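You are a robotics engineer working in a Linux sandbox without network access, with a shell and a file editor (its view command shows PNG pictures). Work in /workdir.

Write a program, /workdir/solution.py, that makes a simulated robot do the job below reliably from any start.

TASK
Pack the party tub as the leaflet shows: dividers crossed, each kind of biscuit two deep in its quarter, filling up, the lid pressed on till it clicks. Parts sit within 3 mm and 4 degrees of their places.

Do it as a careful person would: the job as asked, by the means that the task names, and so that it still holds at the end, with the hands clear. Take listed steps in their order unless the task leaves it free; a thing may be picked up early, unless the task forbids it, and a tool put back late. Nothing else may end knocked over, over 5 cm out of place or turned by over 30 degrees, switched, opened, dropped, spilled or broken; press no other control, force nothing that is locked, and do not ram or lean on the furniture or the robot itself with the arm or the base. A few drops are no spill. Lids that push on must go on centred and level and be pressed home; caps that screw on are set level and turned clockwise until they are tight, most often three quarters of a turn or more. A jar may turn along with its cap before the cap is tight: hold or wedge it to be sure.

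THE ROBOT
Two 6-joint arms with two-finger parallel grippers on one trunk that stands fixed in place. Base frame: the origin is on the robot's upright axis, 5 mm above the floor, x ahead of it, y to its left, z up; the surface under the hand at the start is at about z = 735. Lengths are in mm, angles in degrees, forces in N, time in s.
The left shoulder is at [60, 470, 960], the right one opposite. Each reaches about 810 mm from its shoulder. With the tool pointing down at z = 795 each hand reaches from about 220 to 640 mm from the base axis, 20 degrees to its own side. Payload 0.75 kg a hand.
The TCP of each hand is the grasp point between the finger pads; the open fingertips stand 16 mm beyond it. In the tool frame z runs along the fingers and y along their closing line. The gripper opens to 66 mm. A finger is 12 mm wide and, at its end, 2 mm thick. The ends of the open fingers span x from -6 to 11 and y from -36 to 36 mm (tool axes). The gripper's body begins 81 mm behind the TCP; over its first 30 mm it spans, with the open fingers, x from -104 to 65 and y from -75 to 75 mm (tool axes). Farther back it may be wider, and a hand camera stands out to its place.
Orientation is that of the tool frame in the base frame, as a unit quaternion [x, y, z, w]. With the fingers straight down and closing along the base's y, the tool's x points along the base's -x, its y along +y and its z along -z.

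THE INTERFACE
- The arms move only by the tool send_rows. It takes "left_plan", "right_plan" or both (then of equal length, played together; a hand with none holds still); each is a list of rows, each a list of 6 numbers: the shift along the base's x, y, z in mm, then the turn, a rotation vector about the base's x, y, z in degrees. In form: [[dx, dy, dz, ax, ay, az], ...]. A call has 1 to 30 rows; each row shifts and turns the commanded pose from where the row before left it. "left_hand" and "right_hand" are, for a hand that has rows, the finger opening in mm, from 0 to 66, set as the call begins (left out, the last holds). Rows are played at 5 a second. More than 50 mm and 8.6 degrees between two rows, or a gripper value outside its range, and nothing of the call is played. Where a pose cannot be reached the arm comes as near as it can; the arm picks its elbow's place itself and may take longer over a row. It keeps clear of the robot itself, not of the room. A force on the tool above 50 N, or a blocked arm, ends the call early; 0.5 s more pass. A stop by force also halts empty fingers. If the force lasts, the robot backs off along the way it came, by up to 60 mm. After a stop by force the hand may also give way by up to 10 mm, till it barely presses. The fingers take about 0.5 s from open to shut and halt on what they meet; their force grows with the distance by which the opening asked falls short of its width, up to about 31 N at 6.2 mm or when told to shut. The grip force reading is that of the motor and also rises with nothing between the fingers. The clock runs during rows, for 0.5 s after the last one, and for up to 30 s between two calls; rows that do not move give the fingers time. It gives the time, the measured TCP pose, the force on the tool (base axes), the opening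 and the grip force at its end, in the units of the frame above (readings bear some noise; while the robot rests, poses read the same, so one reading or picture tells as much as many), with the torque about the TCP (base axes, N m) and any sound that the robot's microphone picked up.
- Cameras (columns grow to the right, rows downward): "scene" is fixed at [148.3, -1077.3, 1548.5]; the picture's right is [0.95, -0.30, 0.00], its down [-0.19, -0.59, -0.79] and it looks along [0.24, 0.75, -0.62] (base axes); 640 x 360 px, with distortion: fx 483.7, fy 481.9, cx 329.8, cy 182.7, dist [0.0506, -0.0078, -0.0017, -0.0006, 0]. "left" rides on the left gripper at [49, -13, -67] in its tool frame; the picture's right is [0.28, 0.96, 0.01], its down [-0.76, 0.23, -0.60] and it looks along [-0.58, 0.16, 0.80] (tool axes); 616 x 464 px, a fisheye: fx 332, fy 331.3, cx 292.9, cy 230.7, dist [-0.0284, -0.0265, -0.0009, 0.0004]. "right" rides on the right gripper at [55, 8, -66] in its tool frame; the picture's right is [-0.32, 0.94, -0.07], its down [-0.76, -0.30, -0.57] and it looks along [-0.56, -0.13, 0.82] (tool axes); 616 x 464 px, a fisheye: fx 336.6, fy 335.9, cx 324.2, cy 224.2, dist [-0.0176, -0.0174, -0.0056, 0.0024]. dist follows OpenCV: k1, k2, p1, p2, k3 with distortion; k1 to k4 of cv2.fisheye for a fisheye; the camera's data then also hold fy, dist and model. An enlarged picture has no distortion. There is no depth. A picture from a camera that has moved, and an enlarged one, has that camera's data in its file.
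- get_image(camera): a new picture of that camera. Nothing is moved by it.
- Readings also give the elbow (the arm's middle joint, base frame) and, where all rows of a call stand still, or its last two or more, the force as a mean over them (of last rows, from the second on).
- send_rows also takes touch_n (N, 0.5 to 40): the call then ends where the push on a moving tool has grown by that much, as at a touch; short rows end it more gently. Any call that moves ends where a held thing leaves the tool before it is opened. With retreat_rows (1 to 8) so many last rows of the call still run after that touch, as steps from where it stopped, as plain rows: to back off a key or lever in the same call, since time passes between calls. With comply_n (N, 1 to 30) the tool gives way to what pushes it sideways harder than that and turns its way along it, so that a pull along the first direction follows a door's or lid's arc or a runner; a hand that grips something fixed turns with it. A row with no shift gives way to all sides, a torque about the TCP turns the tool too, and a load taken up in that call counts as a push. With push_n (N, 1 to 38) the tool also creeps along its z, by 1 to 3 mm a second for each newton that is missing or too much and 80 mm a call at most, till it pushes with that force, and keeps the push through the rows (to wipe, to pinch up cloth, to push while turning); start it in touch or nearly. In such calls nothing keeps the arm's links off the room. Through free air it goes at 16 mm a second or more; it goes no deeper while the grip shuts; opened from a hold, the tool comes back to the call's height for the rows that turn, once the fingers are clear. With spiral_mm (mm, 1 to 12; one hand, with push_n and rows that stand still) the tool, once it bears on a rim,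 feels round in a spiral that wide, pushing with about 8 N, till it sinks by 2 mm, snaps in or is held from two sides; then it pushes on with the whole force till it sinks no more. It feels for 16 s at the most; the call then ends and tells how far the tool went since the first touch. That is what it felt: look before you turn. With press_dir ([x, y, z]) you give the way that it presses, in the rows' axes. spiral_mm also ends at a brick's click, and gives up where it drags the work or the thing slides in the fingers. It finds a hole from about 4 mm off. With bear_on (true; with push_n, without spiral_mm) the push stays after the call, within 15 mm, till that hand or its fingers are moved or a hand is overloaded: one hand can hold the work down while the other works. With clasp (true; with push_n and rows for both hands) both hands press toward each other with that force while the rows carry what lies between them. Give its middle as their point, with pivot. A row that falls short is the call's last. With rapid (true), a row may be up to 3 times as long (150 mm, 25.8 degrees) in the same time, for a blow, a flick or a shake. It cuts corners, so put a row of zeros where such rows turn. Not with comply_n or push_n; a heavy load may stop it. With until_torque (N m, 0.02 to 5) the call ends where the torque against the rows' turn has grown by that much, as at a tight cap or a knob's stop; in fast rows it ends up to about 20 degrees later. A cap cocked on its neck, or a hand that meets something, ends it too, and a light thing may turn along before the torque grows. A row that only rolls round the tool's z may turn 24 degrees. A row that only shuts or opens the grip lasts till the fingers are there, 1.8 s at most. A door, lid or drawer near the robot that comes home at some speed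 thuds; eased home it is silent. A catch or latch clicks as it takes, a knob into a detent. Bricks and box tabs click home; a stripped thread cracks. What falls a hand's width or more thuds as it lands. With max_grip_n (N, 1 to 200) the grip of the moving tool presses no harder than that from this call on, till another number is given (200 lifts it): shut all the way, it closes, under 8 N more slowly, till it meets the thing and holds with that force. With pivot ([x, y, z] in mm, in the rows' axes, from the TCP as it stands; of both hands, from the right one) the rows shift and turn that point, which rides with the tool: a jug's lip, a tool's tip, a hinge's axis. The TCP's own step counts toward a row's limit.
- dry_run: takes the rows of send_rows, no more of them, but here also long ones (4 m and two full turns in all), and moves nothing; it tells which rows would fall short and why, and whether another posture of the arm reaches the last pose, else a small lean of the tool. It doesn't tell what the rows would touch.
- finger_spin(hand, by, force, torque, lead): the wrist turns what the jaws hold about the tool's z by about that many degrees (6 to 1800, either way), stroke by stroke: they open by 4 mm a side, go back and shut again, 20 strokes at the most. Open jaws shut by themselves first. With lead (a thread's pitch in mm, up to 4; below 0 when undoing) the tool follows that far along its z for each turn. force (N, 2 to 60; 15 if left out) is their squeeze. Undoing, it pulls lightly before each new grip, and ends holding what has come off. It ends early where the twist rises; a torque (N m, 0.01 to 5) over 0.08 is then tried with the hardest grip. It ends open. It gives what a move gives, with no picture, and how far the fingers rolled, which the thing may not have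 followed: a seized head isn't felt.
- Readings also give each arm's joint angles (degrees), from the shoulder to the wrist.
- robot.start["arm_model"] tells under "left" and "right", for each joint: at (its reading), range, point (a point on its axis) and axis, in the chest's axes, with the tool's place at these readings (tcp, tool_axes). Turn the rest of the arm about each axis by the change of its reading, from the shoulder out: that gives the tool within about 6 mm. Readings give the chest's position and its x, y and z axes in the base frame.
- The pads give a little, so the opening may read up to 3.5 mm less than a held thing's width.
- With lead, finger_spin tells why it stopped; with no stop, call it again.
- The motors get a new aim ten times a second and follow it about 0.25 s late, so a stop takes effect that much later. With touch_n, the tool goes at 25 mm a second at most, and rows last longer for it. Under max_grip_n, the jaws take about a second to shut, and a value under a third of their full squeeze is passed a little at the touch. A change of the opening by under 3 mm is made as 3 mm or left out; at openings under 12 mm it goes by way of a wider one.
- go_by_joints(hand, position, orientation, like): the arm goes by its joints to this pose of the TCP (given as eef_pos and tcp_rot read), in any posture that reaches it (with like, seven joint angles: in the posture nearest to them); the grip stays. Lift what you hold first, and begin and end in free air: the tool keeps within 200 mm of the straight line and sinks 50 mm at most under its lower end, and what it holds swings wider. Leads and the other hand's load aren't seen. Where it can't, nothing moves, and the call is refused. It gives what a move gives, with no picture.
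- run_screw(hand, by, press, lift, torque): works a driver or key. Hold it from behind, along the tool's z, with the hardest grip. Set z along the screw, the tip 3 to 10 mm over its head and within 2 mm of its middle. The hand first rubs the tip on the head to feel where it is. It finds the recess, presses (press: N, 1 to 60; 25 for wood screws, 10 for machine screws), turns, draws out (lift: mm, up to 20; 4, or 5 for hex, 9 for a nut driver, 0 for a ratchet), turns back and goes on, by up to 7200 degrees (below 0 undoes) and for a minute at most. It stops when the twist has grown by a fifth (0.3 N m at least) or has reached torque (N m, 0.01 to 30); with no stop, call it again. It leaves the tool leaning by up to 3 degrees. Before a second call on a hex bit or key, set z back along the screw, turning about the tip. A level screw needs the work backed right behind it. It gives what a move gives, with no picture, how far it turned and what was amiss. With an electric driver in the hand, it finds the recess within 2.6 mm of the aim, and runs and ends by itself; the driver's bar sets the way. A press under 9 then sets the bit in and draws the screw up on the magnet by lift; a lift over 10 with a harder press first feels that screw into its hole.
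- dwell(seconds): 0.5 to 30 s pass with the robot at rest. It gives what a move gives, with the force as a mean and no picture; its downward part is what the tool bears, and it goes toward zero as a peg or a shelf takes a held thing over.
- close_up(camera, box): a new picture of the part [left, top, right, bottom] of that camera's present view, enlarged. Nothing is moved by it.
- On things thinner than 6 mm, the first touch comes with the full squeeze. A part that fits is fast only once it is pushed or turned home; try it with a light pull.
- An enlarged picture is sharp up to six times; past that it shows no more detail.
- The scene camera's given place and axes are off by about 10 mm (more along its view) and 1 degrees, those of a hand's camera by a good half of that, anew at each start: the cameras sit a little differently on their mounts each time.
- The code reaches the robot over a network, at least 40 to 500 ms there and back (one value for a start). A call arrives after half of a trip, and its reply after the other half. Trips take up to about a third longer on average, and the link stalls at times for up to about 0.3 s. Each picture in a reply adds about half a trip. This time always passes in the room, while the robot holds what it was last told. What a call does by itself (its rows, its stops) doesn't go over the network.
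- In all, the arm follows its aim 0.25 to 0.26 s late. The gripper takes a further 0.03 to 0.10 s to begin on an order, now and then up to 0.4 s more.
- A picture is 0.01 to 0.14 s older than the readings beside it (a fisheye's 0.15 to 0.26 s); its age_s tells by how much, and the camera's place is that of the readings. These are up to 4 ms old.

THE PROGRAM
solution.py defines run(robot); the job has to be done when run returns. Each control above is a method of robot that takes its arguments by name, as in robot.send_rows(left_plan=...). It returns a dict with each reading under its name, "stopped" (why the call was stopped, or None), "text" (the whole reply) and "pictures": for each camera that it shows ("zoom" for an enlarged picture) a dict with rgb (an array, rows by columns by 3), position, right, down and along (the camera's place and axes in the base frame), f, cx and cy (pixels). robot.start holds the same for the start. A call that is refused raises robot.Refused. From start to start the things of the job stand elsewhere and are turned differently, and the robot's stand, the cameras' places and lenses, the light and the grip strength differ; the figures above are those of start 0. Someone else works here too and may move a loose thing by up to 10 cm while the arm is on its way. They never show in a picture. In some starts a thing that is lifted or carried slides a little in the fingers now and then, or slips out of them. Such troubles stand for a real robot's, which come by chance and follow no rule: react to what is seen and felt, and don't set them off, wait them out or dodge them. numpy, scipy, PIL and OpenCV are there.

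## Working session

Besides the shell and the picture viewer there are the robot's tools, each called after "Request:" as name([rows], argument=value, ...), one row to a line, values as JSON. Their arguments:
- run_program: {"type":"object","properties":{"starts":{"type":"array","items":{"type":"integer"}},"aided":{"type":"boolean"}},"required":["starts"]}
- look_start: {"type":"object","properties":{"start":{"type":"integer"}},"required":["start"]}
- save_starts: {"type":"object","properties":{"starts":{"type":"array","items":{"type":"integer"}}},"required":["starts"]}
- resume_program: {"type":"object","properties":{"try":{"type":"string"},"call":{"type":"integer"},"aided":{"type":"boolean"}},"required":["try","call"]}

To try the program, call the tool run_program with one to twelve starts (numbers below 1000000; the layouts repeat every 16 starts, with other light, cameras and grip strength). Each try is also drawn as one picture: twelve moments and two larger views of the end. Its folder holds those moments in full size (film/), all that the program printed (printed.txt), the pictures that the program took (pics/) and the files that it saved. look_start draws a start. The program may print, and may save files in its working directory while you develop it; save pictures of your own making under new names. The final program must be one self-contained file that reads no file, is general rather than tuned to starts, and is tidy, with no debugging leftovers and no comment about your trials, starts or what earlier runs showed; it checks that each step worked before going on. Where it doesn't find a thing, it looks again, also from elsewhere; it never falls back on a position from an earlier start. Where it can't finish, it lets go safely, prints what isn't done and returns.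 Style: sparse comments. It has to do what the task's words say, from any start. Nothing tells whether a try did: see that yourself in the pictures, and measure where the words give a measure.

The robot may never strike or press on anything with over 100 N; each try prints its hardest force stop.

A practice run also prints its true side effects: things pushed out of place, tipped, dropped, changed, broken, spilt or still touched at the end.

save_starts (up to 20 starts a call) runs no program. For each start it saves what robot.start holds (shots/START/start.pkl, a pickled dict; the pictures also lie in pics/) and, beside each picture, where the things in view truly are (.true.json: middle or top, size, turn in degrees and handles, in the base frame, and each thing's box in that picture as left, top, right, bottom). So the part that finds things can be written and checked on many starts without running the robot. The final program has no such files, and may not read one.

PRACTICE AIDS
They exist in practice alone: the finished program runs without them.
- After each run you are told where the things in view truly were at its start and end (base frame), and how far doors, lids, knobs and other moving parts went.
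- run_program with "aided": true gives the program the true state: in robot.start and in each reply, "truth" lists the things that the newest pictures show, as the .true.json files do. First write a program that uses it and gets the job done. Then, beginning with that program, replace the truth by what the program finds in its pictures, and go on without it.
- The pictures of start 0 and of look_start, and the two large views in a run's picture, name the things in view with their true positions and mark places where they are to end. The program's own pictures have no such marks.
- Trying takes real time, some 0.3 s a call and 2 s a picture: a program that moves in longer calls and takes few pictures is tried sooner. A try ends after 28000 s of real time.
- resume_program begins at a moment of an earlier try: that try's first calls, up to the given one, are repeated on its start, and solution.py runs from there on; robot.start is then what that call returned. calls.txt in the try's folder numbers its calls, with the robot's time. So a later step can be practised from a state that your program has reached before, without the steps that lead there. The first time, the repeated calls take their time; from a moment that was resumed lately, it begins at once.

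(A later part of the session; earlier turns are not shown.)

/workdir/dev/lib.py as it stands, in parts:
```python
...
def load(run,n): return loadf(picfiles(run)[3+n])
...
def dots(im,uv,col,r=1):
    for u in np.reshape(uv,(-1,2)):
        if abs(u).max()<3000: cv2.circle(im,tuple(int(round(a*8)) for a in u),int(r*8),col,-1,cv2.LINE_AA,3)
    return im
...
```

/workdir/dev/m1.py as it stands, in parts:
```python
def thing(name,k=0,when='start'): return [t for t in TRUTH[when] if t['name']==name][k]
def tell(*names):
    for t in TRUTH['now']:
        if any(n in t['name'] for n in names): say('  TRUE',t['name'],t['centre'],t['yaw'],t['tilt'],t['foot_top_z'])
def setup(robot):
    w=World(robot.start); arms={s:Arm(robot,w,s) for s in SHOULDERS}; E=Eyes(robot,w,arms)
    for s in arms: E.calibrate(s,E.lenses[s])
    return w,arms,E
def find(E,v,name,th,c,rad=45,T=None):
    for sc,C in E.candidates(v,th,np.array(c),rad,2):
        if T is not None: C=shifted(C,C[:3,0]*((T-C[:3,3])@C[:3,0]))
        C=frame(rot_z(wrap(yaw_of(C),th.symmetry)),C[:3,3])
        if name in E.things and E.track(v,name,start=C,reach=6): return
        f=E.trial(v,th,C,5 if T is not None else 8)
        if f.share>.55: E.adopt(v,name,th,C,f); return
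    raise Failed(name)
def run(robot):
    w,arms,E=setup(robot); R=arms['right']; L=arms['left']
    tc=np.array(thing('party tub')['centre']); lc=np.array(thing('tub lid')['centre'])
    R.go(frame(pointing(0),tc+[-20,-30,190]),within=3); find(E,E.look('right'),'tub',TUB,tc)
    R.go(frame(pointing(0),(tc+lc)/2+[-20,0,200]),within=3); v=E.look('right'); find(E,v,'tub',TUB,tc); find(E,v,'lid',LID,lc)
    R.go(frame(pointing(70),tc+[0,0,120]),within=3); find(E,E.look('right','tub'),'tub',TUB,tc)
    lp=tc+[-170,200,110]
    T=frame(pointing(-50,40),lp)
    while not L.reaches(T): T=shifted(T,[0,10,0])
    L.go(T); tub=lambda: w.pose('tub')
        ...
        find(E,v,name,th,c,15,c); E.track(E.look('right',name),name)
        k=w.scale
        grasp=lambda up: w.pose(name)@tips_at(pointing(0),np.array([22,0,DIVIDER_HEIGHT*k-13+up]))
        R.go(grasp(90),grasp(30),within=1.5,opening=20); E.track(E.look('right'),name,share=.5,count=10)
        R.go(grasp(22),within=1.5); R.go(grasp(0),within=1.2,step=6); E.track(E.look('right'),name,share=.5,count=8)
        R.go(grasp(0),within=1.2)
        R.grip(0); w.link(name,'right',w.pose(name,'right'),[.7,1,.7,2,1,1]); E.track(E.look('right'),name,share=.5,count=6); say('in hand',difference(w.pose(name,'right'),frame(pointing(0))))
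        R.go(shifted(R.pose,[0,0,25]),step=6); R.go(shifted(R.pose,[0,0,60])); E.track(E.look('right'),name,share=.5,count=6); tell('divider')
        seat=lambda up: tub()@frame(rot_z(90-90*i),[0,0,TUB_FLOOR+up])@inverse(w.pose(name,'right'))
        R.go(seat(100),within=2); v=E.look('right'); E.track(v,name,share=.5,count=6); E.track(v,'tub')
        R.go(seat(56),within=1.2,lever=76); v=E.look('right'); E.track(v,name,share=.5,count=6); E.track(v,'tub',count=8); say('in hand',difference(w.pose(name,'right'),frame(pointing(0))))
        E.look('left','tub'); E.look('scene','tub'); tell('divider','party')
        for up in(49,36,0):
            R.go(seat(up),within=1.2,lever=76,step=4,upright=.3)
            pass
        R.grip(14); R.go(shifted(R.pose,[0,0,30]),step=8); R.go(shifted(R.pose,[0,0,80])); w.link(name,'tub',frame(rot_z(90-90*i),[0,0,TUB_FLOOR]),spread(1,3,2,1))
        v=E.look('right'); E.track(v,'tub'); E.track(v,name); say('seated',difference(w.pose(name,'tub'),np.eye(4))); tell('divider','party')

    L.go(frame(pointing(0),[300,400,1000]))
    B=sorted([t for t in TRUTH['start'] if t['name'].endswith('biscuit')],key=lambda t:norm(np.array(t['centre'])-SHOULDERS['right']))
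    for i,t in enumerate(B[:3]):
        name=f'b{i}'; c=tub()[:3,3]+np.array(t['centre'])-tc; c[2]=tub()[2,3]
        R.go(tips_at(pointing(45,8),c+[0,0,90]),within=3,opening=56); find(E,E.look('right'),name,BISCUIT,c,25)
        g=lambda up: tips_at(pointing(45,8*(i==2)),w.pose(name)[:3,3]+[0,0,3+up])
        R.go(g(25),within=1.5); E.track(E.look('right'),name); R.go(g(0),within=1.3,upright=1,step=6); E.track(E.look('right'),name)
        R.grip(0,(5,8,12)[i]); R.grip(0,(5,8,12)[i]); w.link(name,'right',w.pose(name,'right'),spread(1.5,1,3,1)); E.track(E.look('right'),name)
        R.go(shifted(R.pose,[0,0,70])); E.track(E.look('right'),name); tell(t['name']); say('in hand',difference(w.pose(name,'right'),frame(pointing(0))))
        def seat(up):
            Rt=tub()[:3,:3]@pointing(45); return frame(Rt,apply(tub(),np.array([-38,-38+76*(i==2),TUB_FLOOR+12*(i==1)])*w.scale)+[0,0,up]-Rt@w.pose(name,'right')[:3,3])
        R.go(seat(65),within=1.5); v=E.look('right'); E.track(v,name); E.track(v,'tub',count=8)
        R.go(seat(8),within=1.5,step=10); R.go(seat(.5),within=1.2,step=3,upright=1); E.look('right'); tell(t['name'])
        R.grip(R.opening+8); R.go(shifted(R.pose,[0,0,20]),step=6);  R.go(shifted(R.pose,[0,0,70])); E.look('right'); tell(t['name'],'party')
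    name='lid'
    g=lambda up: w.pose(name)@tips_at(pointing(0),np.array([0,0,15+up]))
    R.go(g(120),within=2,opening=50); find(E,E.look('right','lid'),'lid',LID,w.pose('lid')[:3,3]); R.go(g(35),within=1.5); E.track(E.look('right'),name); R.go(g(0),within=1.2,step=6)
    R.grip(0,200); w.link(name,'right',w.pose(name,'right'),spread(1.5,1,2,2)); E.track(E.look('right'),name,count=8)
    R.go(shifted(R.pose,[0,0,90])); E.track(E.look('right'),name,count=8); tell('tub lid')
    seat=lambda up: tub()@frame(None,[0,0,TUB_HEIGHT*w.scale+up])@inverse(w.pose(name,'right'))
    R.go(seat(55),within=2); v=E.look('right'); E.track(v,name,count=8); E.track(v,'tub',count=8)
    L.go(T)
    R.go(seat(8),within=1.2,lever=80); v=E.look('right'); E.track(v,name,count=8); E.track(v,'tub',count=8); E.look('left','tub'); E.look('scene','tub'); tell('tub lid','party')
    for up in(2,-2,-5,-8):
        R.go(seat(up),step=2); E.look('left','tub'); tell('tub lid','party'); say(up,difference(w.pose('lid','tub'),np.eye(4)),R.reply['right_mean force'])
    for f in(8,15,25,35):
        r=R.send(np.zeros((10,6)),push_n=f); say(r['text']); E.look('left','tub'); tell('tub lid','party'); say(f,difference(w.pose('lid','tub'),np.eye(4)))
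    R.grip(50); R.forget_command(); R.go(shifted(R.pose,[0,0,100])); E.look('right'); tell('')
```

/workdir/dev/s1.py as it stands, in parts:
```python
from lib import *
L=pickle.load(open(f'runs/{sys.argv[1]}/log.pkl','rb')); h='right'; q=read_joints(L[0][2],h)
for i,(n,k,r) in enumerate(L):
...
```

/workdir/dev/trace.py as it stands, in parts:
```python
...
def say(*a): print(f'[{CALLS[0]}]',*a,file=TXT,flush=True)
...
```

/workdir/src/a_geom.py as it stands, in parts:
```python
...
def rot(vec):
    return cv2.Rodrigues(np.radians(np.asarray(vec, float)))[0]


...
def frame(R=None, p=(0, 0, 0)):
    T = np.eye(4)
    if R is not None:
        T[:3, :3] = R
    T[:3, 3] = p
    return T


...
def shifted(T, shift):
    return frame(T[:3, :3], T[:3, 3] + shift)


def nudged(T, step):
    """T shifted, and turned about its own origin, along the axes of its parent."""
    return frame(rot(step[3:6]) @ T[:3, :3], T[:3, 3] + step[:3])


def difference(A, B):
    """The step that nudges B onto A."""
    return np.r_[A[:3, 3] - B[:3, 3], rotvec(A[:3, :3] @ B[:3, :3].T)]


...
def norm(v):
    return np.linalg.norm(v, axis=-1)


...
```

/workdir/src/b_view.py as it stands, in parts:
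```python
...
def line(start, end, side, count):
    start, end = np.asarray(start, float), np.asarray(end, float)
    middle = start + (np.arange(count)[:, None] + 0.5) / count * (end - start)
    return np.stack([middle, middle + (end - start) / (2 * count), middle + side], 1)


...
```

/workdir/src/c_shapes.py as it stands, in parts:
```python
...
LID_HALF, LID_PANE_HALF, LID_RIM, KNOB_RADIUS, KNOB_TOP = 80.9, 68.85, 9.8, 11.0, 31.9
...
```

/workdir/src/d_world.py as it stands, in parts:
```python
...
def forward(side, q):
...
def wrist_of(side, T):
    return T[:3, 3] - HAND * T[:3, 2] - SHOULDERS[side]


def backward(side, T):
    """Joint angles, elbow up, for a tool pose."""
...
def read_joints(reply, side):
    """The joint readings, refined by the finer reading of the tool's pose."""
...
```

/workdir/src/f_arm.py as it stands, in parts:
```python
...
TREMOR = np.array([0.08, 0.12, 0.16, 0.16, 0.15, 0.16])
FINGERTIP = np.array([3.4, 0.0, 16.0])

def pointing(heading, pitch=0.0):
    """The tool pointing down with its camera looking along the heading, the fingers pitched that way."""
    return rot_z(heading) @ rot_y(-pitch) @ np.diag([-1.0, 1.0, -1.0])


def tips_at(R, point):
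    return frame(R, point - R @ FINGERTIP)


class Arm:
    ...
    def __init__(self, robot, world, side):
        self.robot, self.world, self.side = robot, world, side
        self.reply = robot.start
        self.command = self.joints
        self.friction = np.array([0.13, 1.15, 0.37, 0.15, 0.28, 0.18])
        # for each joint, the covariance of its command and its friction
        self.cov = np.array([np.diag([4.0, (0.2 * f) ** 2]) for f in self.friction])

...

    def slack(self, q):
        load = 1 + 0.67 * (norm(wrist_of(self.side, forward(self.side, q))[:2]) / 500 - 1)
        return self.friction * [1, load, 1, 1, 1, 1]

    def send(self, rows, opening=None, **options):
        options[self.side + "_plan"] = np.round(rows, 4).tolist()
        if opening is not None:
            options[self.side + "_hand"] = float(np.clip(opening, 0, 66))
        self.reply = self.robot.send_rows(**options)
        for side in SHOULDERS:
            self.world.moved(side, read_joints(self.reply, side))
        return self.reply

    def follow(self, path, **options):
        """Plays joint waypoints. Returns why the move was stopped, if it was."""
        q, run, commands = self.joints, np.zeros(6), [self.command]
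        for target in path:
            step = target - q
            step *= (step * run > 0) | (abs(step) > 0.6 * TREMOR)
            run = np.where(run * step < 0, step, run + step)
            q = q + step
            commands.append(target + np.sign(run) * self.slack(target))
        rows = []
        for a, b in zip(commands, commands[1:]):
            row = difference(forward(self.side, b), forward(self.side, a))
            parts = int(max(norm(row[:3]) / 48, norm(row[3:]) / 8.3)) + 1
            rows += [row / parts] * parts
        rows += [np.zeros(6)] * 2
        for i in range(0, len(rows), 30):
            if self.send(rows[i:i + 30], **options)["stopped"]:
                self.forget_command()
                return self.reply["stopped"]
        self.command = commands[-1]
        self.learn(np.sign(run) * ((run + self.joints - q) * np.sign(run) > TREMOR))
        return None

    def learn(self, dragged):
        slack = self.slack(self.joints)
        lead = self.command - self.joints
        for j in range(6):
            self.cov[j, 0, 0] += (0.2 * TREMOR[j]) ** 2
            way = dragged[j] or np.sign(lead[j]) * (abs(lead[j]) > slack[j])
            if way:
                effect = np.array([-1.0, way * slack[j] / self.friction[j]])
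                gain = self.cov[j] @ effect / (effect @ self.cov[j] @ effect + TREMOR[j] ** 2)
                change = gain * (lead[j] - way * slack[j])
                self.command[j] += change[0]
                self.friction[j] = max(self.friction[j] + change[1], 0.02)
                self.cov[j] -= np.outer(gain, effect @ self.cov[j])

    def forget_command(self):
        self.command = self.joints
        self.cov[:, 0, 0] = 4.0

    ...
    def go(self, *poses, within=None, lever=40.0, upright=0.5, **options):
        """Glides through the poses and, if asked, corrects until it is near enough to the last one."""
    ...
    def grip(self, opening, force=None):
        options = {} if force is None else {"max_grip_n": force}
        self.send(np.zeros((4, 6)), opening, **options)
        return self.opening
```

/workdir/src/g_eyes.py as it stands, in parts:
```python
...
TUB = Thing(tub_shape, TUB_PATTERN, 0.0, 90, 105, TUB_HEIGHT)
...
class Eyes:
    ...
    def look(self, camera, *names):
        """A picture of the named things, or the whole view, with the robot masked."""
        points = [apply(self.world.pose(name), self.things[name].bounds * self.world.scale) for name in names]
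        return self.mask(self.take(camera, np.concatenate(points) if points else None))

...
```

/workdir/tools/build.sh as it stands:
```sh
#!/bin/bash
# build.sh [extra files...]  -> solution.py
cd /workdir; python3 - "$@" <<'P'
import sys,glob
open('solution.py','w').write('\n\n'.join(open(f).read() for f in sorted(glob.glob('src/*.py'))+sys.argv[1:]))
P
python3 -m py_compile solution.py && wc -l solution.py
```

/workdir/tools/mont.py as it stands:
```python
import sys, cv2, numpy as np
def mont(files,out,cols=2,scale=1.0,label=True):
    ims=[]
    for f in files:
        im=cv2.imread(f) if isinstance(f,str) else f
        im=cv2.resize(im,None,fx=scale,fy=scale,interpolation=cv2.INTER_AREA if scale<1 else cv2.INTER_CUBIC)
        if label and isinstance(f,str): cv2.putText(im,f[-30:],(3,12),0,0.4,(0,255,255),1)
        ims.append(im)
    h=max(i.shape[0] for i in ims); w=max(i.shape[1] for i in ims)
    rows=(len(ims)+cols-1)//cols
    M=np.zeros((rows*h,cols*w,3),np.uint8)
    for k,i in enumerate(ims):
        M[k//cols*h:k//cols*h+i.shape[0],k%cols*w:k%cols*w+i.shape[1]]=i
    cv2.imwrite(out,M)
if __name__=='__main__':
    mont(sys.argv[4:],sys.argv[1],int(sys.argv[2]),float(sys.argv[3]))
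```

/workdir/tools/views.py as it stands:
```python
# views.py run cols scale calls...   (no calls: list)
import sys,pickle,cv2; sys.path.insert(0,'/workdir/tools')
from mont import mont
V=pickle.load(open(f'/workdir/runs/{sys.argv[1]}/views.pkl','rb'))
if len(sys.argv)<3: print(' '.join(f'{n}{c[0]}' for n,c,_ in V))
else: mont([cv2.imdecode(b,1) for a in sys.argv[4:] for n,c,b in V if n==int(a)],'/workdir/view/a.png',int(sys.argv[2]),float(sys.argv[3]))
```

```bash
cd /workdir && cat runs/012_start12/printed.txt | tail; grep " go " runs/012_start12/trace.txt | head -24 | sed 's/  */ /g; s/ F .*//; s/go right calls//' | tr '\n' ';'; echo; awk '/seated/{n++} n>=2' runs/012_start12/trace.txt | grep -v -E "accept|divider|^left_|^chest|^right_(joint|elbow|tcp|moment)" | cut -c1-260 | sed 's/  */ /g; s/\.0,/,/g; s/\.0\]/]/g'; python3 tools/views.py 012_start12
```

```text
[1]  1 err [-0.4 -1.0 -1.6 -0.1 0.1 0.1];[3]  1 err [ 1.2 0.3 3.7 0.3 -0.1 0.1];[6]  2 err [-1.0 -1.2 -2.5 -0.3 1.0 0.1];[10]  2 err [ 0.2 1.3 4.6 1.2 0.3 -0.0];[18]  6 err [-1.2 1.0 1.0 0.0 0.4 -0.3];[20]  1 err [-0.2 -1.2 1.0 -0.4 0.1 0.3];[21]  1 err [ 0.2 0.7 0.5 -0.1 -0.1 0.1];[23]  1 err [-0.3 0.4 -0.1 -0.0 0.0 0.1];[32]  4 err [-0.1 -0.7 -3.4 -0.1 0.5 -0.0];[38]  5 err [-0.4 0.4 0.2 -0.1 0.0 0.1];[43]  2 err [ 0.3 -0.5 -1.5 -0.1 0.1 0.1];[46]  3 err [ 0.7 -0.4 -0.5 -0.2 -0.1 0.0];[49]  3 err [ 0.2 0.2 1.1 0.3 -0.1 -0.1];[57]  4 err [ 0.2 1.5 3.1 0.7 0.1 -0.3];[65]  6 err [-1.7 1.0 0.8 -0.0 0.6 0.3];[67]  1 err [ 0.5 -0.3 1.9 -0.1 -0.2 0.0];[71]  4 err [-0.8 0.5 0.3 -0.2 0.2 -0.1];[73]  1 err [-0.8 0.5 0.3 -0.2 0.2 -0.1];[82]  4 err [ 0.7 -0.3 -2.1 -0.6 -0.1 0.2];[86]  3 err [ 0.3 -0.9 -0.1 -0.2 -0.0 -0.2];[92]  3 err [ 0.3 -0.7 -0.1 -0.0 0.1 0.3];[94]  2 err [-0.4 -0.3 -0.4 -0.2 0.2 0.0];[96]  2 err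 [-0.0 -0.8 0.9 -0.0 -0.2 -0.0];[103]  2 err [ 0.4 -1.1 -2.2 -0.2 0.4 -0.4];
[100] seated [-0.0 0.0 1.7 0.0 0.0 0]
[100] TRUE party tub [360, -157, 758] -89.0 0 [734, 783]
[103] go right calls 2 err [ 0.4 -1.1 -2.2 -0.2 0.4 -0.4] F [5.62, 9.44, -5.87]
[104] fit right trial n42/42 share 1.00 surprise 1.4
[106] go right calls 2 err [ 0.3 -0.7 0.1 -0.2 0.1 0] F [-7.62, -14.85, -0.57]
[107] fit right b0 n38/42 share 0.90 surprise 1.7
[110] go right calls 3 err [-0.0 -0.4 0.2 0.2 0.1 -0.1] F [0.54, 2.36, -6.23]
[111] fit right b0 n34/42 share 0.81 surprise 1.3
[112] grip (0, 5) {} -> 39.9 4.0
[113] grip (0, 5) {} -> 39.9 3.6
[114] fit right b0 n29/33 share 0.88 surprise 1.3
[116] fit right b0 n24/33 share 0.73 surprise 0.9
[116] TRUE strawberry biscuit [338, 75, 744] -72.0 0 [738, 750]
[116] TRUE strawberry biscuit [331, 12, 813] -158.0 0 [807, 819]
[116] in hand [ 5.0 0.1 21.1 -1.1 0.3 41.1]
[120] go right calls 4 err [-0.8 -0.5 1.5 0.0 0.3 -0.1] F [-6.08, -7.53, 3.2]
[121] fit right b0 n28/33 share 0.85 surprise 0.3
[121] fit right tub n28/30 share 0.93 surprise 1.9
[124] go right calls 3 err [ 0.5 0.2 2.0 0.3 -0.0 0.3] F [-0.54, -1.59, 3.99]
[130] go right calls 6 err [-0.0 0.4 1.6 0.3 0.1 -0.1] F [-1.36, -3.02, 8.53]
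[131] TRUE strawberry biscuit [338, 75, 744] -72.0 0 [738, 750]
[131] TRUE strawberry biscuit [320, -196, 744] -158.0 0 [738, 751]
[132] grip (47.9,) {} -> 47.5 0.0
[135] TRUE party tub [360, -155, 758] -89.0 0 [734, 783]
[135] TRUE strawberry biscuit [338, 75, 744] -72.0 0 [738, 750]
[135] TRUE strawberry biscuit [321, -195, 744] -158.0 0 [738, 751]
[140] go right calls 5 err [-0.5 -1.1 -5.1 -0.6 0.4 0.2] F [4.91, 6.14, -6.85]
[141] fit right trial n42/42 share 1.00 surprise 1.5
[144] go right calls 3 err [ 0.6 0.3 0.9 -0.1 -0.2 0.1] F [-3.01, -4.42, -7.33]
[145] fit right b1 n42/42 share 1.00 surprise 1.0
[147] go right calls 2 err [ 0.8 0.1 0.9 -0.2 -0.0 0.1] F [-1.53, -1.5, -5.81]
[148] fit right b1 n42/42 share 1.00 surprise 0.8
[149] grip (0, 8) {} -> 40.7 5.7
[150] grip (0, 8) {} -> 40.3 6.2
[151] fit right b1 n30/34 share 0.88 surprise 0.8
[153] fit right b1 n29/34 share 0.85 surprise 0.3
[153] TRUE butter biscuit [412, 120, 744] 60.0 0 [738, 750]
[153] TRUE butter biscuit [419, -15, 814] -55.0 0 [808, 821]
[153] in hand [ 4.5 0.5 21.1 -1.3 0.8 44.1]
[158] go right calls 5 err [ 0.6 0.5 2.6 0.3 0.0 -0.1] F [-9.74, -9.26, 1.1]
[159] fit right b1 n30/34 share 0.88 surprise 0.2
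[159] fit right tub n29/31 share 0.94 surprise 1.6
[165] go right calls 6 err [-0.5 0.3 1.6 0.1 0.2 0.4] F [-1.26, -0.74, 3.39]
[171] go right calls 6 err [ 0.9 0.3 1.8 0.1 -0.2 0.1] F [-3.35, -4.26, 8.61]
[172] TRUE butter biscuit [412, 120, 744] 60.0 0 [738, 750]
[172] TRUE butter biscuit [322, -195, 754] -56.0 0 [748, 760]
[173] grip (48,) {} -> 48.0 0.0
[176] TRUE party tub [360, -155, 758] -89.0 0 [734, 783]
[176] TRUE butter biscuit [412, 120, 744] 60.0 0 [738, 750]
[176] TRUE butter biscuit [322, -195, 755] -56.0 0 [749, 761]
[181] go right calls 5 err [ 0.2 0.5 -4.1 -0.1 0.1 0.3] F [13.08, 27.99, -2.6]
[182] fit right trial n42/42 share 1.00 surprise 0.7
[188] go right calls 6 err [-0.1 -0.5 -2.6 -0.2 -0.5 0.1] F [3.38, 5.68, -1.48]
[189] fit right b2 n42/42 share 1.00 surprise 0.9
[195] go right calls 6 err [ 1.0 -1.1 -2.3 -0.1 -0.5 0.1] F [8.37, 18.03, -2.63]
[196] fit right b2 n36/42 share 0.86 surprise 0.7
[197] grip (0, 12) {} -> 35.0 9.8
[198] grip (0, 12) {} -> 28.9 10.8
[199] fit right b2 n16/30 share 0.53 surprise 0.9
[201] fit right b2 n10/25 share 0.40 surprise 2.4
[201] TRUE strawberry biscuit [339, 78, 818] -75.0 0 [811, 824]
[201] TRUE strawberry biscuit [321, -195, 743] -158.0 0 [737, 749]
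[201] in hand [ 3.3 1.0 15.9 2.5 8.1 42.3]
[205] go right calls 4 err [-0.5 0.2 1.8 -0.1 -0.2 -0] F [1.59, 1.29, 4.15]
[206] fit right b2 n12/26 share 0.46 surprise 1.5
[206] fit right tub n17/20 share 0.85 surprise 1.3
[210] go right calls 4 err [ 0.1 0.2 1.3 0.1 -0.3 -0.2] F [-3.94, -6.64, 4.3]
[216] go right calls 6 err [ 2.0 2.4 4.6 0.8 -0.4 -0.1] F [5.32, 8.05, 12.84]
[217] TRUE strawberry biscuit [323, -113, 744] -76.0 0 [738, 751]
[217] TRUE strawberry biscuit [322, -192, 743] -158.0 0 [737, 749]
[218] grip (27.8,) {} -> 27.4 0.2
[221] TRUE party tub [361, -154, 758] -90.0 0 [734, 783]
[221] TRUE strawberry biscuit [322, -113, 744] -76.0 0 [738, 751]
[221] TRUE strawberry biscuit [321, -193, 743] -158.0 0 [737, 749]
[223] go right calls 2 err [ 0.3 1.2 1.6 0.2 0.0 -0.1] F [1.52, 1.38, 6.35]
[224] fit right lid n72/72 share 1.00 surprise 1.4
[227] go right calls 3 err [-1.2 -0.3 0.4 -0.0 -0.0 0.1] F [2.77, 2.05, 4.85]
[228] fit right lid n37/37 share 1.00 surprise 1.2
[232] go right calls 4 err [-0.9 0.1 0.4 -0.2 0.1 -0.2] F [-9.55, -2.68, 5.86]
[233] grip (0, 200) {} -> 26.3 23.6
[234] fit right lid n29/30 share 0.97 surprise 0.8
[236] fit right lid n26/29 share 0.90 surprise 0.9
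[236] TRUE tub lid [336, -398, 851] 87.0 0 [834, 868]
[238] go right calls 2 err [ 1.1 -0.7 -2.5 -0.5 -0.1 -0.1] F [3.91, 4.91, -5.96]
[239] fit right lid n27/29 share 0.93 surprise 0.5
[239] fit right tub n21/30 share 0.70 surprise 2.6
[243] go right calls 3 err [ 0.2 0.0 -0.1 -0.2 -0.2 -0.3] F [2.4, 1.97, -2.36]
[244] fit right lid n27/29 share 0.93 surprise 0.3
[244] fit right tub n17/21 share 0.81 surprise 1.4
[246] TRUE party tub [361, -154, 758] -90.0 0 [734, 783]
[246] TRUE tub lid [360, -155, 807] 90.0 1 [788, 825]
[248] TRUE party tub [361, -154, 758] -90.0 0 [734, 783]
[248] TRUE tub lid [360, -156, 800] 91.0 0 [783, 817]
[248] 2 [ 0.6 -1.3 49.4 -0.2 0.2 -0] [0.98, 2.5, 8.43]
[250] TRUE party tub [361, -154, 758] -90.0 0 [734, 783]
[250] TRUE tub lid [360, -156, 798] 91.0 1 [779, 817]
[250] -2 [ 1.1 -0.7 46.9 -0.2 -0.0 -0] [1.52, 0.33, 10.06]
[252] TRUE party tub [361, -154, 758] -90.0 0 [734, 783]
[252] TRUE tub lid [360, -156, 797] 91.0 2 [776, 817]
[252] -5 [ 1.1 -0.3 45.1 -0.3 -0.1 -0.1] [3.89, 3.03, 12.81]
[254] TRUE party tub [362, -153, 758] -89.0 0 [734, 783]
[254] TRUE tub lid [362, -154, 796] 91.0 3 [776, 817]
[254] -8 [ 2.3 0.9 44.8 0.1 -0.5 -0.1] [6.31, 5.65, 18.85]
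[255] time_s: 379.0
right_eef_pos: [364.4, -151.9, 809.8]
right_force: [7.4, 6, 13.4]
right_mean force: [6.71, 6.15, 12.83]
right_opening: 26.7
right_grip_force: 23.9
right joints allow a turn about the tool's z of: [130, -210]
[256] TRUE party tub [362, -152, 758] -89.0 0 [734, 783]
[256] TRUE tub lid [362, -154, 796] 91.0 3 [776, 817]
[256] 8 [ 2.4 1.0 44.8 0.1 -0.6 0]
[257] time_s: 382.3
right_eef_pos: [364.8, -151, 810]
right_force: [2.2, 1.9, 17.5]
right_mean force: [3.71, 3.45, 18.14]
right_opening: 26.7
right_grip_force: 23.9
right joints allow a turn about the tool's z of: [130, -210]
[258] TRUE party tub [362, -152, 758] -89.0 0 [734, 783]
[258] TRUE tub lid [362, -154, 796] 91.0 3 [776, 817]
[258] 15 [ 3.0 2.0 45.0 0.4 -0.8 0]
[259] time_s: 385.5
right_eef_pos: [367.5, -148.7, 809.9]
right_force: [1.7, 2.7, 31.2]
right_mean force: [2.7, 3.06, 27.56]
right_opening: 26.8
right_grip_force: 24.4
right joints allow a turn about the tool's z of: [130, -210]
[260] TRUE party tub [365, -150, 758] -89.0 0 [734, 783]
[260] TRUE tub lid [365, -151, 796] 91.0 3 [776, 817]
[260] 25 [ 6.2 4.5 44.8 1.1 -1.6 -0]
[261] time_s: 388.7
right_eef_pos: [372.6, -143, 810.1]
right_force: [-6.5, -6, 44.1]
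right_mean force: [-3.74, -3.48, 39.22]
right_opening: 27.0
right_grip_force: 23.7
right joints allow a turn about the tool's z of: [130, -210]
[262] TRUE party tub [370, -144, 758] -89.0 0 [734, 783]
[262] TRUE tub lid [371, -145, 796] 92.0 3 [776, 817]
[262] 35 [12.5 10.8 45.0 2.6 -3.2 0]
[263] SOUND heard snap
[263] grip (50,) {} -> 48.6 0.0
[265] TRUE party tub [360, -166, 758] -89.0 0 [734, 783]
[265] TRUE chocolate biscuit [341, 194, 744] 145.0 0 [738, 750]
[265] TRUE chocolate biscuit [344, 134, 744] 177.0 0 [738, 750]
[265] TRUE pandan biscuit [404, 207, 744] -133.0 0 [738, 750]
[265] TRUE pandan biscuit [422, 56, 744] 56.0 0 [738, 750]
[265] TRUE strawberry biscuit [321, -124, 744] -75.0 0 [738, 751]
[265] TRUE strawberry biscuit [321, -204, 743] -156.0 0 [737, 749]
[265] TRUE butter biscuit [412, 120, 744] 60.0 0 [738, 750]
[265] TRUE butter biscuit [322, -204, 755] -54.0 0 [749, 761]
[265] TRUE tub lid [360, -166, 793] 91.0 0 [776, 810]
[265] TRUE biscuit tray [376, 99, 738] -93.0 0 [734, 743]
[265] TRUE lid board [325, -452, 744] -101.0 0 [734, 755]
[265] TRUE lower bearing block [504, 265, 743] -71.0 0 [734, 752]
[265] TRUE lower bearing block [473, 314, 743] -60.0 0 [734, 752]
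0s 0r 0l 2r 4r 7r 11r 12r 19r 22r 25r 28r 33r 39r 40l 41s 53r 58r 59r 66r 72r 75r 78r 83r 87r 88l 89s 100r 104r 107r 111r 114r 116r 121r 131r 135r 141r 145r 148r 151r 153r 159r 172r 176r 182r 189r 196r 199r 201r 206r 217r 221r 224r 228r 234r 236r 239r 244r 245l 246s 248l 250l 252l 254l 256l 258l 260l 262l 265r
```

```bash
cd /workdir && cat > dev/s3.py <<'E'
from lib import *
import matplotlib; 
E
python3 -c "import matplotlib" 2>&1 | tail -1; cat > dev/s3.py <<'E'
from lib import *
from scipy.optimize import least_squares
L=pickle.load(open(f'runs/{sys.argv[1]}/log.pkl','rb')); h=sys.argv[2]; T0=forward(h,read_joints(L[0][2],h)); T=np.eye(4); D=[]
for i,(n,k,r) in enumerate(L):
    if n!='send_rows' or h+'_plan' not in k: continue
    if 'push_n' in k or r['stopped']: break
    for row in k[h+'_plan']: T=nudged(T,np.array(row))
    if h+'_mean force' not in r: continue
    q=read_joints(r,h); P=forward(h,q); J=np.array([difference(forward(h,q+1e-3*e),P)*1e3 for e in np.eye(6)])
    tau=-(J[:,:3]*57.3e-3@r[h+'_mean force']+J[:,3:]@r[h+'_moment']); D.append((i,T,q,tau))
Q=np.array([d[2] for d in D]); TAU=np.array([d[3] for d in D])
def leads(x): 
    C=nudged(T0,x[:6]); return np.array([backward(h,frame(T[:3,:3]@C[:3,:3],T[:3,3]+C[:3,3]))-q for _,T,q,_ in D])
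f=lambda x:(leads(x)-TAU*x[6:12]).ravel()
s=least_squares(f,np.r_[np.zeros(6),np.ones(6)*.3],loss='soft_l1',f_scale=.1); print(s.x,57.3/s.x[6:],s.fun.reshape(-1,6).std(0))
Ld=leads(s.x); im=np.full((900,1400,3),255,np.uint8)
for j,sc in enumerate((100,28,50,100,70,100)):
    y0=75+150*j; cv2.line(im,(0,y0),(1400,y0),(180,180,180)); cv2.putText(im,f'J{j+1} +-{70/sc:.1f}',(0,y0-55),0,.5,(0,0,0))
    for a,col in((Ld[:,j],(255,0,0)),(TAU[:,j]*s.x[6+j],(0,0,255))): dots(im,np.c_[[d[0]*1390/D[-1][0] for d in D],y0-a*sc],col,2)
cv2.imwrite('view/a.png',im)
E
python3 dev/s3.py 012_start12 right
```

```text
ModuleNotFoundError: No module named 'matplotlib'
[-0.57  0.60  7.56  0.93 -0.59  0.12  0.31  0.13  0.11  0.25 -0.00  1.04] [   185.93    425.78    545.33    233.63 -30304.88     55.19] [ 0.12  1.11  0.27  0.22  0.29  0.30]
```

View /workdir/view/a.png

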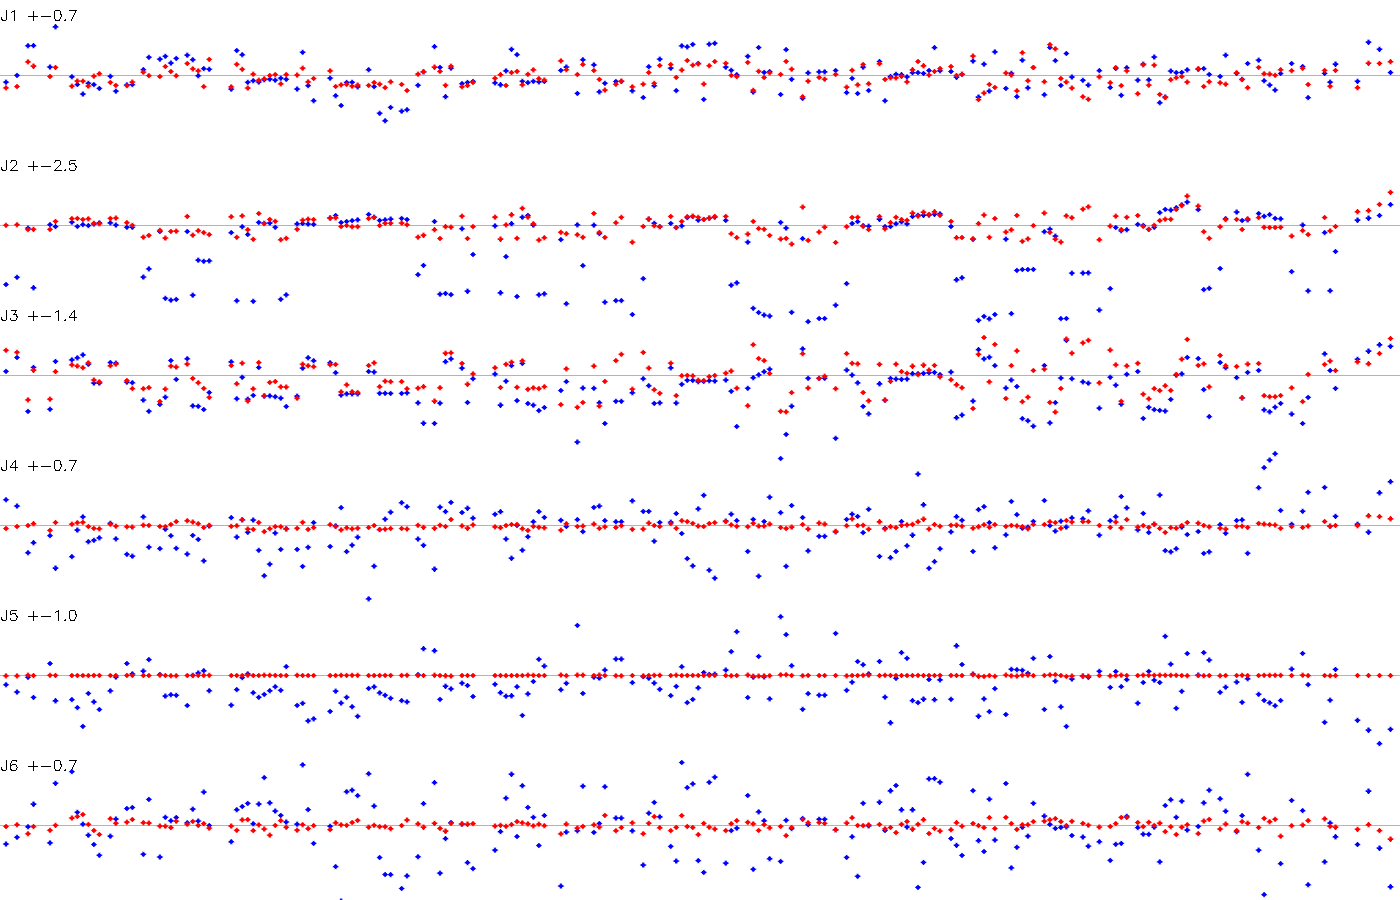

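```bash
cd /workdir && cat > dev/s4.py <<'E'
from lib import *
from scipy.optimize import least_squares
def data(run,h):
    L=pickle.load(open(f'runs/{run}/log.pkl','rb')); D=[]
    if L[0][0]=='start':
        T=forward(h,read_joints(L[0][2],h))
        for i,(n,k,r) in enumerate(L):
            if n!='send_rows' or h+'_plan' not in k: continue
            if 'push_n' in k or r['stopped']: break
            for row in k[h+'_plan']: T=nudged(T,np.array(row))
            D.append((T,read_joints(r,h)))
    else:
        for e in L:
            if e[0]=='rows' and e[2]==h: D.append((frame(e[3][1],e[3][0]),read_joints(e[4],h)))
    return D
def loads(Q):
    a=np.sin(np.radians(Q[:,1]+11.2)); b=np.sin(np.radians(Q[:,1]+Q[:,2])); c=np.sin(np.radians(Q[:,1]+Q[:,2]+Q[:,4])); return a,b,c
for run in sys.argv[1:]:
    h='right'; D=data(run,h); Q=np.array([d[1] for d in D]); dq=np.r_[np.zeros((1,6)),np.diff(Q,axis=0)]; S=np.sign(dq)*(abs(dq)>.7); a,b,c=loads(Q)
    def leads(x): return np.array([backward(h,frame(T[:3,:3]@rot(x[3:6]),T[:3,3]+x[:3]))-q for T,q in D])
    def f(x):
        m=S*x[6:12]; r=(305*a+300*b)/500-1
        m[:,1]+=x[12]+r*(x[13]+x[14]*S[:,1]); m[:,2]+=x[15]+(b-.8)*(x[16]+x[17]*S[:,2])
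        return np.r_[((leads(x)-m)*abs(S)).ravel(),x[:6]*.02,x[12:]*.03]
    s=least_squares(f,np.zeros(18),loss='soft_l1',f_scale=.15); R=s.fun[:-12].reshape(-1,6)
    print(run,len(D),'c0',s.x[:6],'slack',s.x[6:12],'\n    J2',s.x[12:15],'J3',s.x[15:],'res',np.array([1.48*np.median(abs(R[S[:,j]!=0,j])) for j in range(6)]))
E
python3 dev/s4.py 012_start12 010_start12 006_start13 007_start12 007_start14 008_start13 2>&1 | grep -v -i warn
```

```text
  return _methods._mean(a, axis=axis, dtype=dtype,
  ret = ret.dtype.type(ret / rcount)
012_start12 190 c0 [-0.71  0.80  7.74 -0.93 -0.59 -0.13] slack [ 0.10  1.26  0.39 -0.02  0.20  0.12] 
    J2 [-1.40 -1.77  0.81] J3 [-0.36 -0.07 -0.61] res [ 0.12  0.20  0.28  0.12  0.25  0.28]
010_start12 129 c0 [ 0.21  0.96  7.88 -0.87 -0.80 -0.04] slack [ 0.14  1.18  0.33  0.10  0.15  0.07] 
    J2 [-1.42 -1.47  0.69] J3 [-0.45 -1.66  0.57] res [ 0.16  0.14  0.29  0.18  0.21  0.23]
006_start13 6 c0 [-0.26 -0.40 -0.27 -0.97 -0.33 -0.00] slack [-0.00  0.02 -0.11  0.01 -0.86  0.25] 
    J2 [-0.00  0.00  0.00] J3 [ 0.00  0.00 -0.00] res [  nan  0.00  0.00  0.00  0.04  0.14]
007_start12 66 c0 [ 0.50  1.82  7.67 -0.95 -0.55 -0.05] slack [ 0.16  1.20  0.46  0.13  0.29  0.24] 
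    J2 [-1.34 -1.42  0.86] J3 [-0.29 -1.02 -0.16] res [ 0.10  0.17  0.17  0.14  0.14  0.17]
007_start14 61 c0 [-1.01  1.72 10.11 -1.15 -0.88 -0.07] slack [ 0.14  1.21  0.26  0.20  0.33  0.18] 
    J2 [-1.37 -1.43  1.07] J3 [-0.19 -1.80  0.44] res [ 0.17  0.17  0.22  0.12  0.23  0.18]
008_start13 70 c0 [-0.27 -1.41  9.45 -1.21 -0.62  0.02] slack [ 0.16  1.24  0.78  0.12  0.28  0.15] 
    J2 [-1.58  1.78  1.45] J3 [-0.96  7.66 -3.18] res [ 0.12  0.16  0.25  0.14  0.25  0.25]
```

```bash
cd /workdir && python3 tools/mont.py view/a.png 2 1.0 runs/004_start4/pics/00[2-5]_zoom.png
```

```text
(no output)
```

View /workdir/view/a.png

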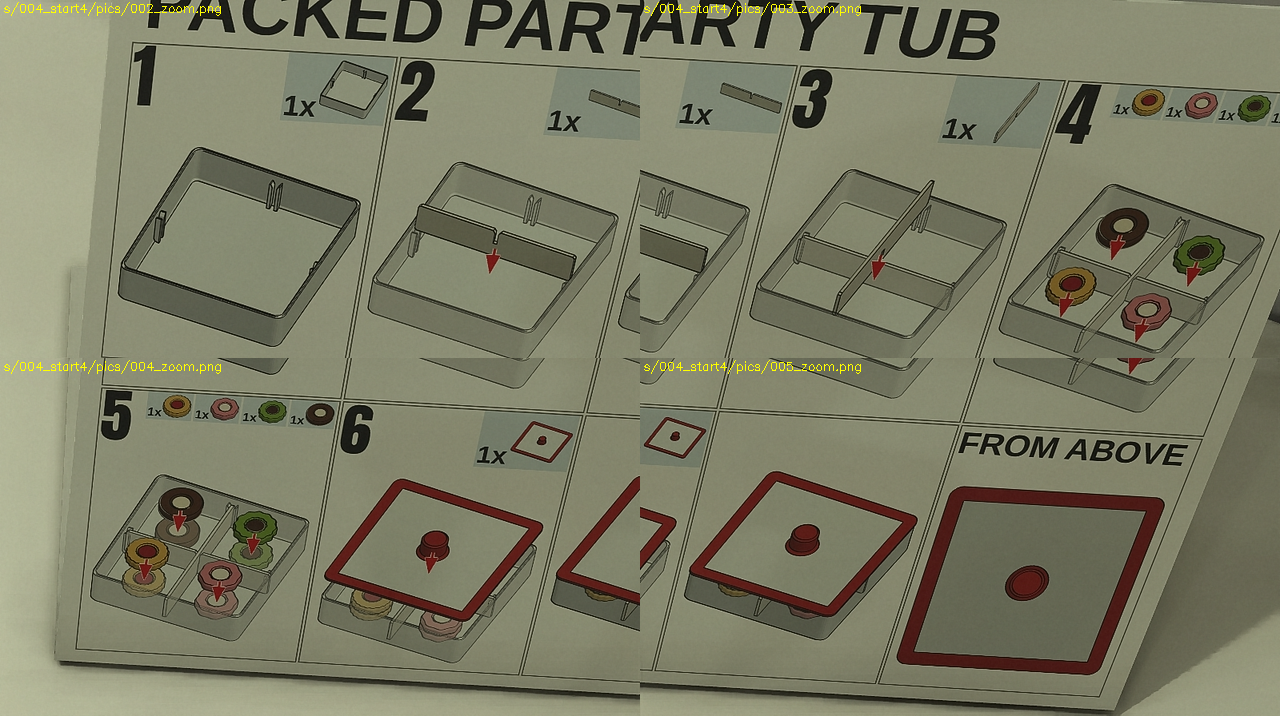

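```bash
cd /workdir && python3 - <<'E'
s=open('/workdir/src/f_arm.py').read()
a=s.index('    def slack('); b=s.index('    def send(')
s=s[:a]+'''    def load(self, q):
        return norm(wrist_of(self.side, forward(self.side, q))[:2]) / 500

    def slack(self, q):
        return self.friction * [1, 0.3 + 0.7 * self.load(q), 1, 1, 1, 1]

    def sag(self, q):
        return np.array([0, 1.42 * self.load(q), max(1.1 * np.sin(np.radians(q[1] + q[2])) - 0.58, 0), 0, 0, 0])

'''+s[b:]
s=s.replace("self.command = self.joints\n","self.command = self.joints - self.sag(self.joints)\n")
s=s.replace("commands.append(target + np.sign(run)","commands.append(target - self.sag(target) + np.sign(run)")
s=s.replace("lead = self.command - self.joints\n","lead = self.command - self.joints + self.sag(self.joints)\n")
s=s.replace("np.diag([4.0, (0.2 * f) ** 2])","np.diag([0.1, (0.2 * f) ** 2])").replace("[0.13, 1.15, 0.37, 0.15, 0.28, 0.18]","[0.13, 1.22, 0.37, 0.12, 0.25, 0.16]")
s=s.replace("            self.cov[j, 0, 0] += (0.2 * TREMOR[j]) ** 2\n","")
s=s.replace("        self.command = commands[-1]\n","        self.cov[:, 0, 0] += TREMOR ** 2 * (0.06 + norm(commands[-1] - self.command) / 100)\n        self.command = commands[-1]\n")
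s+='''
    def press(self, force):
        """Bears straight down from where the tool is, loading only the joints that carry the force."""
        q = self.joints
        drop = np.array([forward(self.side, q)[2, 3] - forward(self.side, q + 0.01 * e)[2, 3] for e in np.eye(6)])
        strain = force * drop / 0.01 * COMPLIANCE
        goal = q - self.sag(q) + strain + np.clip(strain, -self.slack(q), self.slack(q))
        row = difference(forward(self.side, goal), forward(self.side, self.command))
        self.command = goal
        if self.send([row / 6] * 6 + [np.zeros(6)] * 4)["stopped"]:
            self.forget_command()
'''
s=s.replace("FINGERTIP =","COMPLIANCE = np.array([0, 0.011, 0.0126, 0, 0, 0])\nFINGERTIP =",1)
open('/workdir/src/f_arm.py','w').write(s)
s=open('/workdir/dev/m1.py').read()
s=s.replace("TUB_FLOOR","3.3")
a=s.index("    B=sorted("); b=s.index("    name='lid'")
s=s[:a]+'''    for hd,op in((0,60),(45,60),(0,50),(45,50)):
        g=lambda up: tub()@tips_at(pointing(hd),np.array([-38,-38,0])*w.scale+[0,0,up])
        R.go(g(80),within=1.5,opening=op); find(E,E.look('right'),'tub',TUB,tub()[:3,3]); R.go(g(45),within=1.2); z=[]
        for up in range(36,5,-5):
            R.go(g(up),step=3); z.append(np.r_[up,difference(R.pose,g(0))[:3],R.reply['right_mean force'][2],R.opening])
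            if z[-1][3]>up+6: break
        say('PROBE',hd,op,'\\n',np.array(z)); E.look('right'); tell('party'); R.go(g(80))
'''+s[b:]
a=s.index("    for up in(2,-2,-5,-8):")
s=s[:a]+'''    R.go(seat(-1),step=2); R.grip(45); R.go(shifted(R.pose,[0,0,50]),step=10); E.look('left','tub'); tell('tub lid','party')
    top=lambda up: tub()@tips_at(pointing(0),np.array([0,0,(40+KNOB_TOP)*w.scale+up]))
    R.go(top(14),opening=0,within=1.5); R.go(top(3),step=2)
    for f in(4,8,12,16,20,25,30,35):
        R.press(f); say('PRESS',f,difference(R.pose,top(0)),R.reply['right_mean force'])
        if R.reply.get('heard'): E.look('left','tub'); tell('tub lid','party')
    R.go(shifted(R.pose,[0,0,100])); E.look('right'); tell('tub lid','party')
'''
s=s.replace("    w,arms,E=setup(robot); R","""    if abs(thing('party tub')['centre'][0]-422)<2:
        for b in BOXES: robot.close_up(camera='scene',box=b)
        return
    w,arms,E=setup(robot); R""")
import json,numpy as np
s0=json.load(open('/workdir/runs/004_start4/pics/000_scene.json')); B=[]
for n,bx in((4,(70,100,330,295)),(3,(340,170,640,365))):
    z=json.load(open(f'/workdir/runs/004_start4/pics/00{n}_zoom.json')); b=np.array(bx).reshape(2,2); x=(b-[z['cx'],z['cy']])/z['f']; r2=(x*x).sum(1)[:,None]; d=s0['dist']
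    B.append([int(v) for v in (x*(1+d[0]*r2+d[1]*r2*r2)*s0['f']+[s0['cx'],s0['cy']]).ravel()])
open('/workdir/dev/m1.py','w').write(f'BOXES={B}\n'+s); print(B)
E
tools/build.sh dev/m1.py dev/trace.py
```

```text
[[346, 75, 391, 109], [483, 29, 536, 62]]
961 solution.py
```

Request:
run_program(starts=[4,7], aided=true)

```text
start 4: the program ran to its end; ended at 1 s after 2 calls; force stops 0; side effects: none; picture: runs/013_start4/film.png
truly, at the start (base frame, mm): party tub middle [422.0, -43.0, 761.0], turned -99.0 degrees; tub divider middle [411.0, -379.0, 763.0], turned -166.0 degrees; tub divider middle [423.0, -417.0, 763.0], turned -168.0 degrees; chocolate biscuit middle [423.0, 273.0, 749.0], turned -60.0 degrees; chocolate biscuit middle [352.0, 113.0, 749.0], turned -87.0 degrees; pandan biscuit middle [360.0, 262.0, 749.0], turned -174.0 degrees; pandan biscuit middle [435.0, 133.0, 749.0], turned -25.0 degrees; strawberry biscuit middle [354.0, 178.0, 749.0], turned 18.0 degrees; strawberry biscuit middle [459.0, 323.0, 749.0], turned 61.0 degrees; butter biscuit middle [426.0, 186.0, 749.0], turned 48.0 degrees; butter biscuit middle [365.0, 317.0, 749.0], turned -104.0 degrees; tub lid middle [388.0, -271.0, 762.0], turned 23.0 degrees; lower bearing block middle [475.0, 448.0, 748.0], turned -47.0 degrees; lower bearing block middle [543.0, 363.0, 748.0], turned -88.0 degrees; middle bearing block middle [569.0, 430.0, 760.0], turned -115.0 degrees; middle bearing block middle [597.0, 328.0, 760.0], turned -55.0 degrees
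truly, at the end (base frame, mm): party tub middle [422.0, -43.0, 761.0], turned -99.0 degrees; tub divider middle [411.0, -379.0, 763.0], turned -166.0 degrees; tub divider middle [423.0, -417.0, 763.0], turned -168.0 degrees; chocolate biscuit middle [423.0, 273.0, 749.0], turned -60.0 degrees; chocolate biscuit middle [352.0, 113.0, 749.0], turned -87.0 degrees; pandan biscuit middle [360.0, 262.0, 749.0], turned -174.0 degrees; pandan biscuit middle [435.0, 133.0, 749.0], turned -25.0 degrees; strawberry biscuit middle [354.0, 178.0, 749.0], turned 18.0 degrees; strawberry biscuit middle [459.0, 323.0, 749.0], turned 61.0 degrees; butter biscuit middle [426.0, 186.0, 749.0], turned 48.0 degrees; butter biscuit middle [365.0, 317.0, 749.0], turned -104.0 degrees; tub lid middle [388.0, -271.0, 762.0], turned 23.0 degrees; lower bearing block middle [475.0, 448.0, 748.0], turned -47.0 degrees; lower bearing block middle [543.0, 363.0, 748.0], turned -88.0 degrees; middle bearing block middle [569.0, 430.0, 760.0], turned -115.0 degrees; middle bearing block middle [597.0, 328.0, 760.0], turned -55.0 degrees

start 7: the program ran to its end; ended at 194 s after 146 calls; force stops 0; side effects: none; picture: runs/013_start7/film.png
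truly, at the start (base frame, mm): party tub middle [374.0, -251.0, 769.0], turned -99.0 degrees; tub divider middle [292.0, -584.0, 770.0], turned 180.0 degrees; tub divider middle [301.0, -615.0, 770.0], turned 172.0 degrees; pandan biscuit middle [314.0, 183.0, 756.0], turned -94.0 degrees; pandan biscuit middle [366.0, 27.0, 756.0], turned 0.0 degrees; chocolate biscuit middle [302.0, -23.0, 756.0], turned 72.0 degrees; chocolate biscuit middle [304.0, 127.0, 756.0], turned 37.0 degrees; strawberry biscuit middle [302.0, 36.0, 756.0], turned 152.0 degrees; strawberry biscuit middle [379.0, -41.0, 756.0], turned -111.0 degrees; butter biscuit middle [363.0, 202.0, 756.0], turned 7.0 degrees; butter biscuit middle [388.0, 87.0, 756.0], turned 157.0 degrees; tub lid middle [292.0, -463.0, 769.0], turned -161.0 degrees; biscuit tray middle [335.0, 72.0, 752.0], turned -90.0 degrees; lower bearing block middle [410.0, 283.0, 756.0], turned -80.0 degrees; lower bearing block middle [484.0, 176.0, 756.0], turned -102.0 degrees; middle bearing block middle [543.0, 129.0, 768.0], turned -116.0 degrees
truly, at the end (base frame, mm): party tub middle [358.0, -258.0, 769.0], turned -101.0 degrees; tub divider middle [359.0, -258.0, 767.0], turned -101.0 degrees; tub divider middle [358.0, -258.0, 767.0], turned 169.0 degrees; pandan biscuit middle [314.0, 183.0, 756.0], turned -94.0 degrees; pandan biscuit middle [366.0, 27.0, 756.0], turned 0.0 degrees; chocolate biscuit middle [302.0, -23.0, 756.0], turned 72.0 degrees; chocolate biscuit middle [304.0, 127.0, 756.0], turned 37.0 degrees; strawberry biscuit middle [302.0, 36.0, 756.0], turned 152.0 degrees; strawberry biscuit middle [379.0, -41.0, 756.0], turned -111.0 degrees; butter biscuit middle [363.0, 202.0, 756.0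], turned 7.0 degrees; butter biscuit middle [388.0, 87.0, 756.0], turned 157.0 degrees; tub lid middle [358.0, -258.0, 799.0], turned 169.0 degrees; biscuit tray middle [335.0, 72.0, 752.0], turned -90.0 degrees; lid board middle [292.0, -519.0, 756.0], turned -90.0 degrees; lower bearing block middle [484.0, 176.0, 756.0], turned -102.0 degrees; middle bearing block middle [543.0, 129.0, 768.0], turned -116.0 degrees
```

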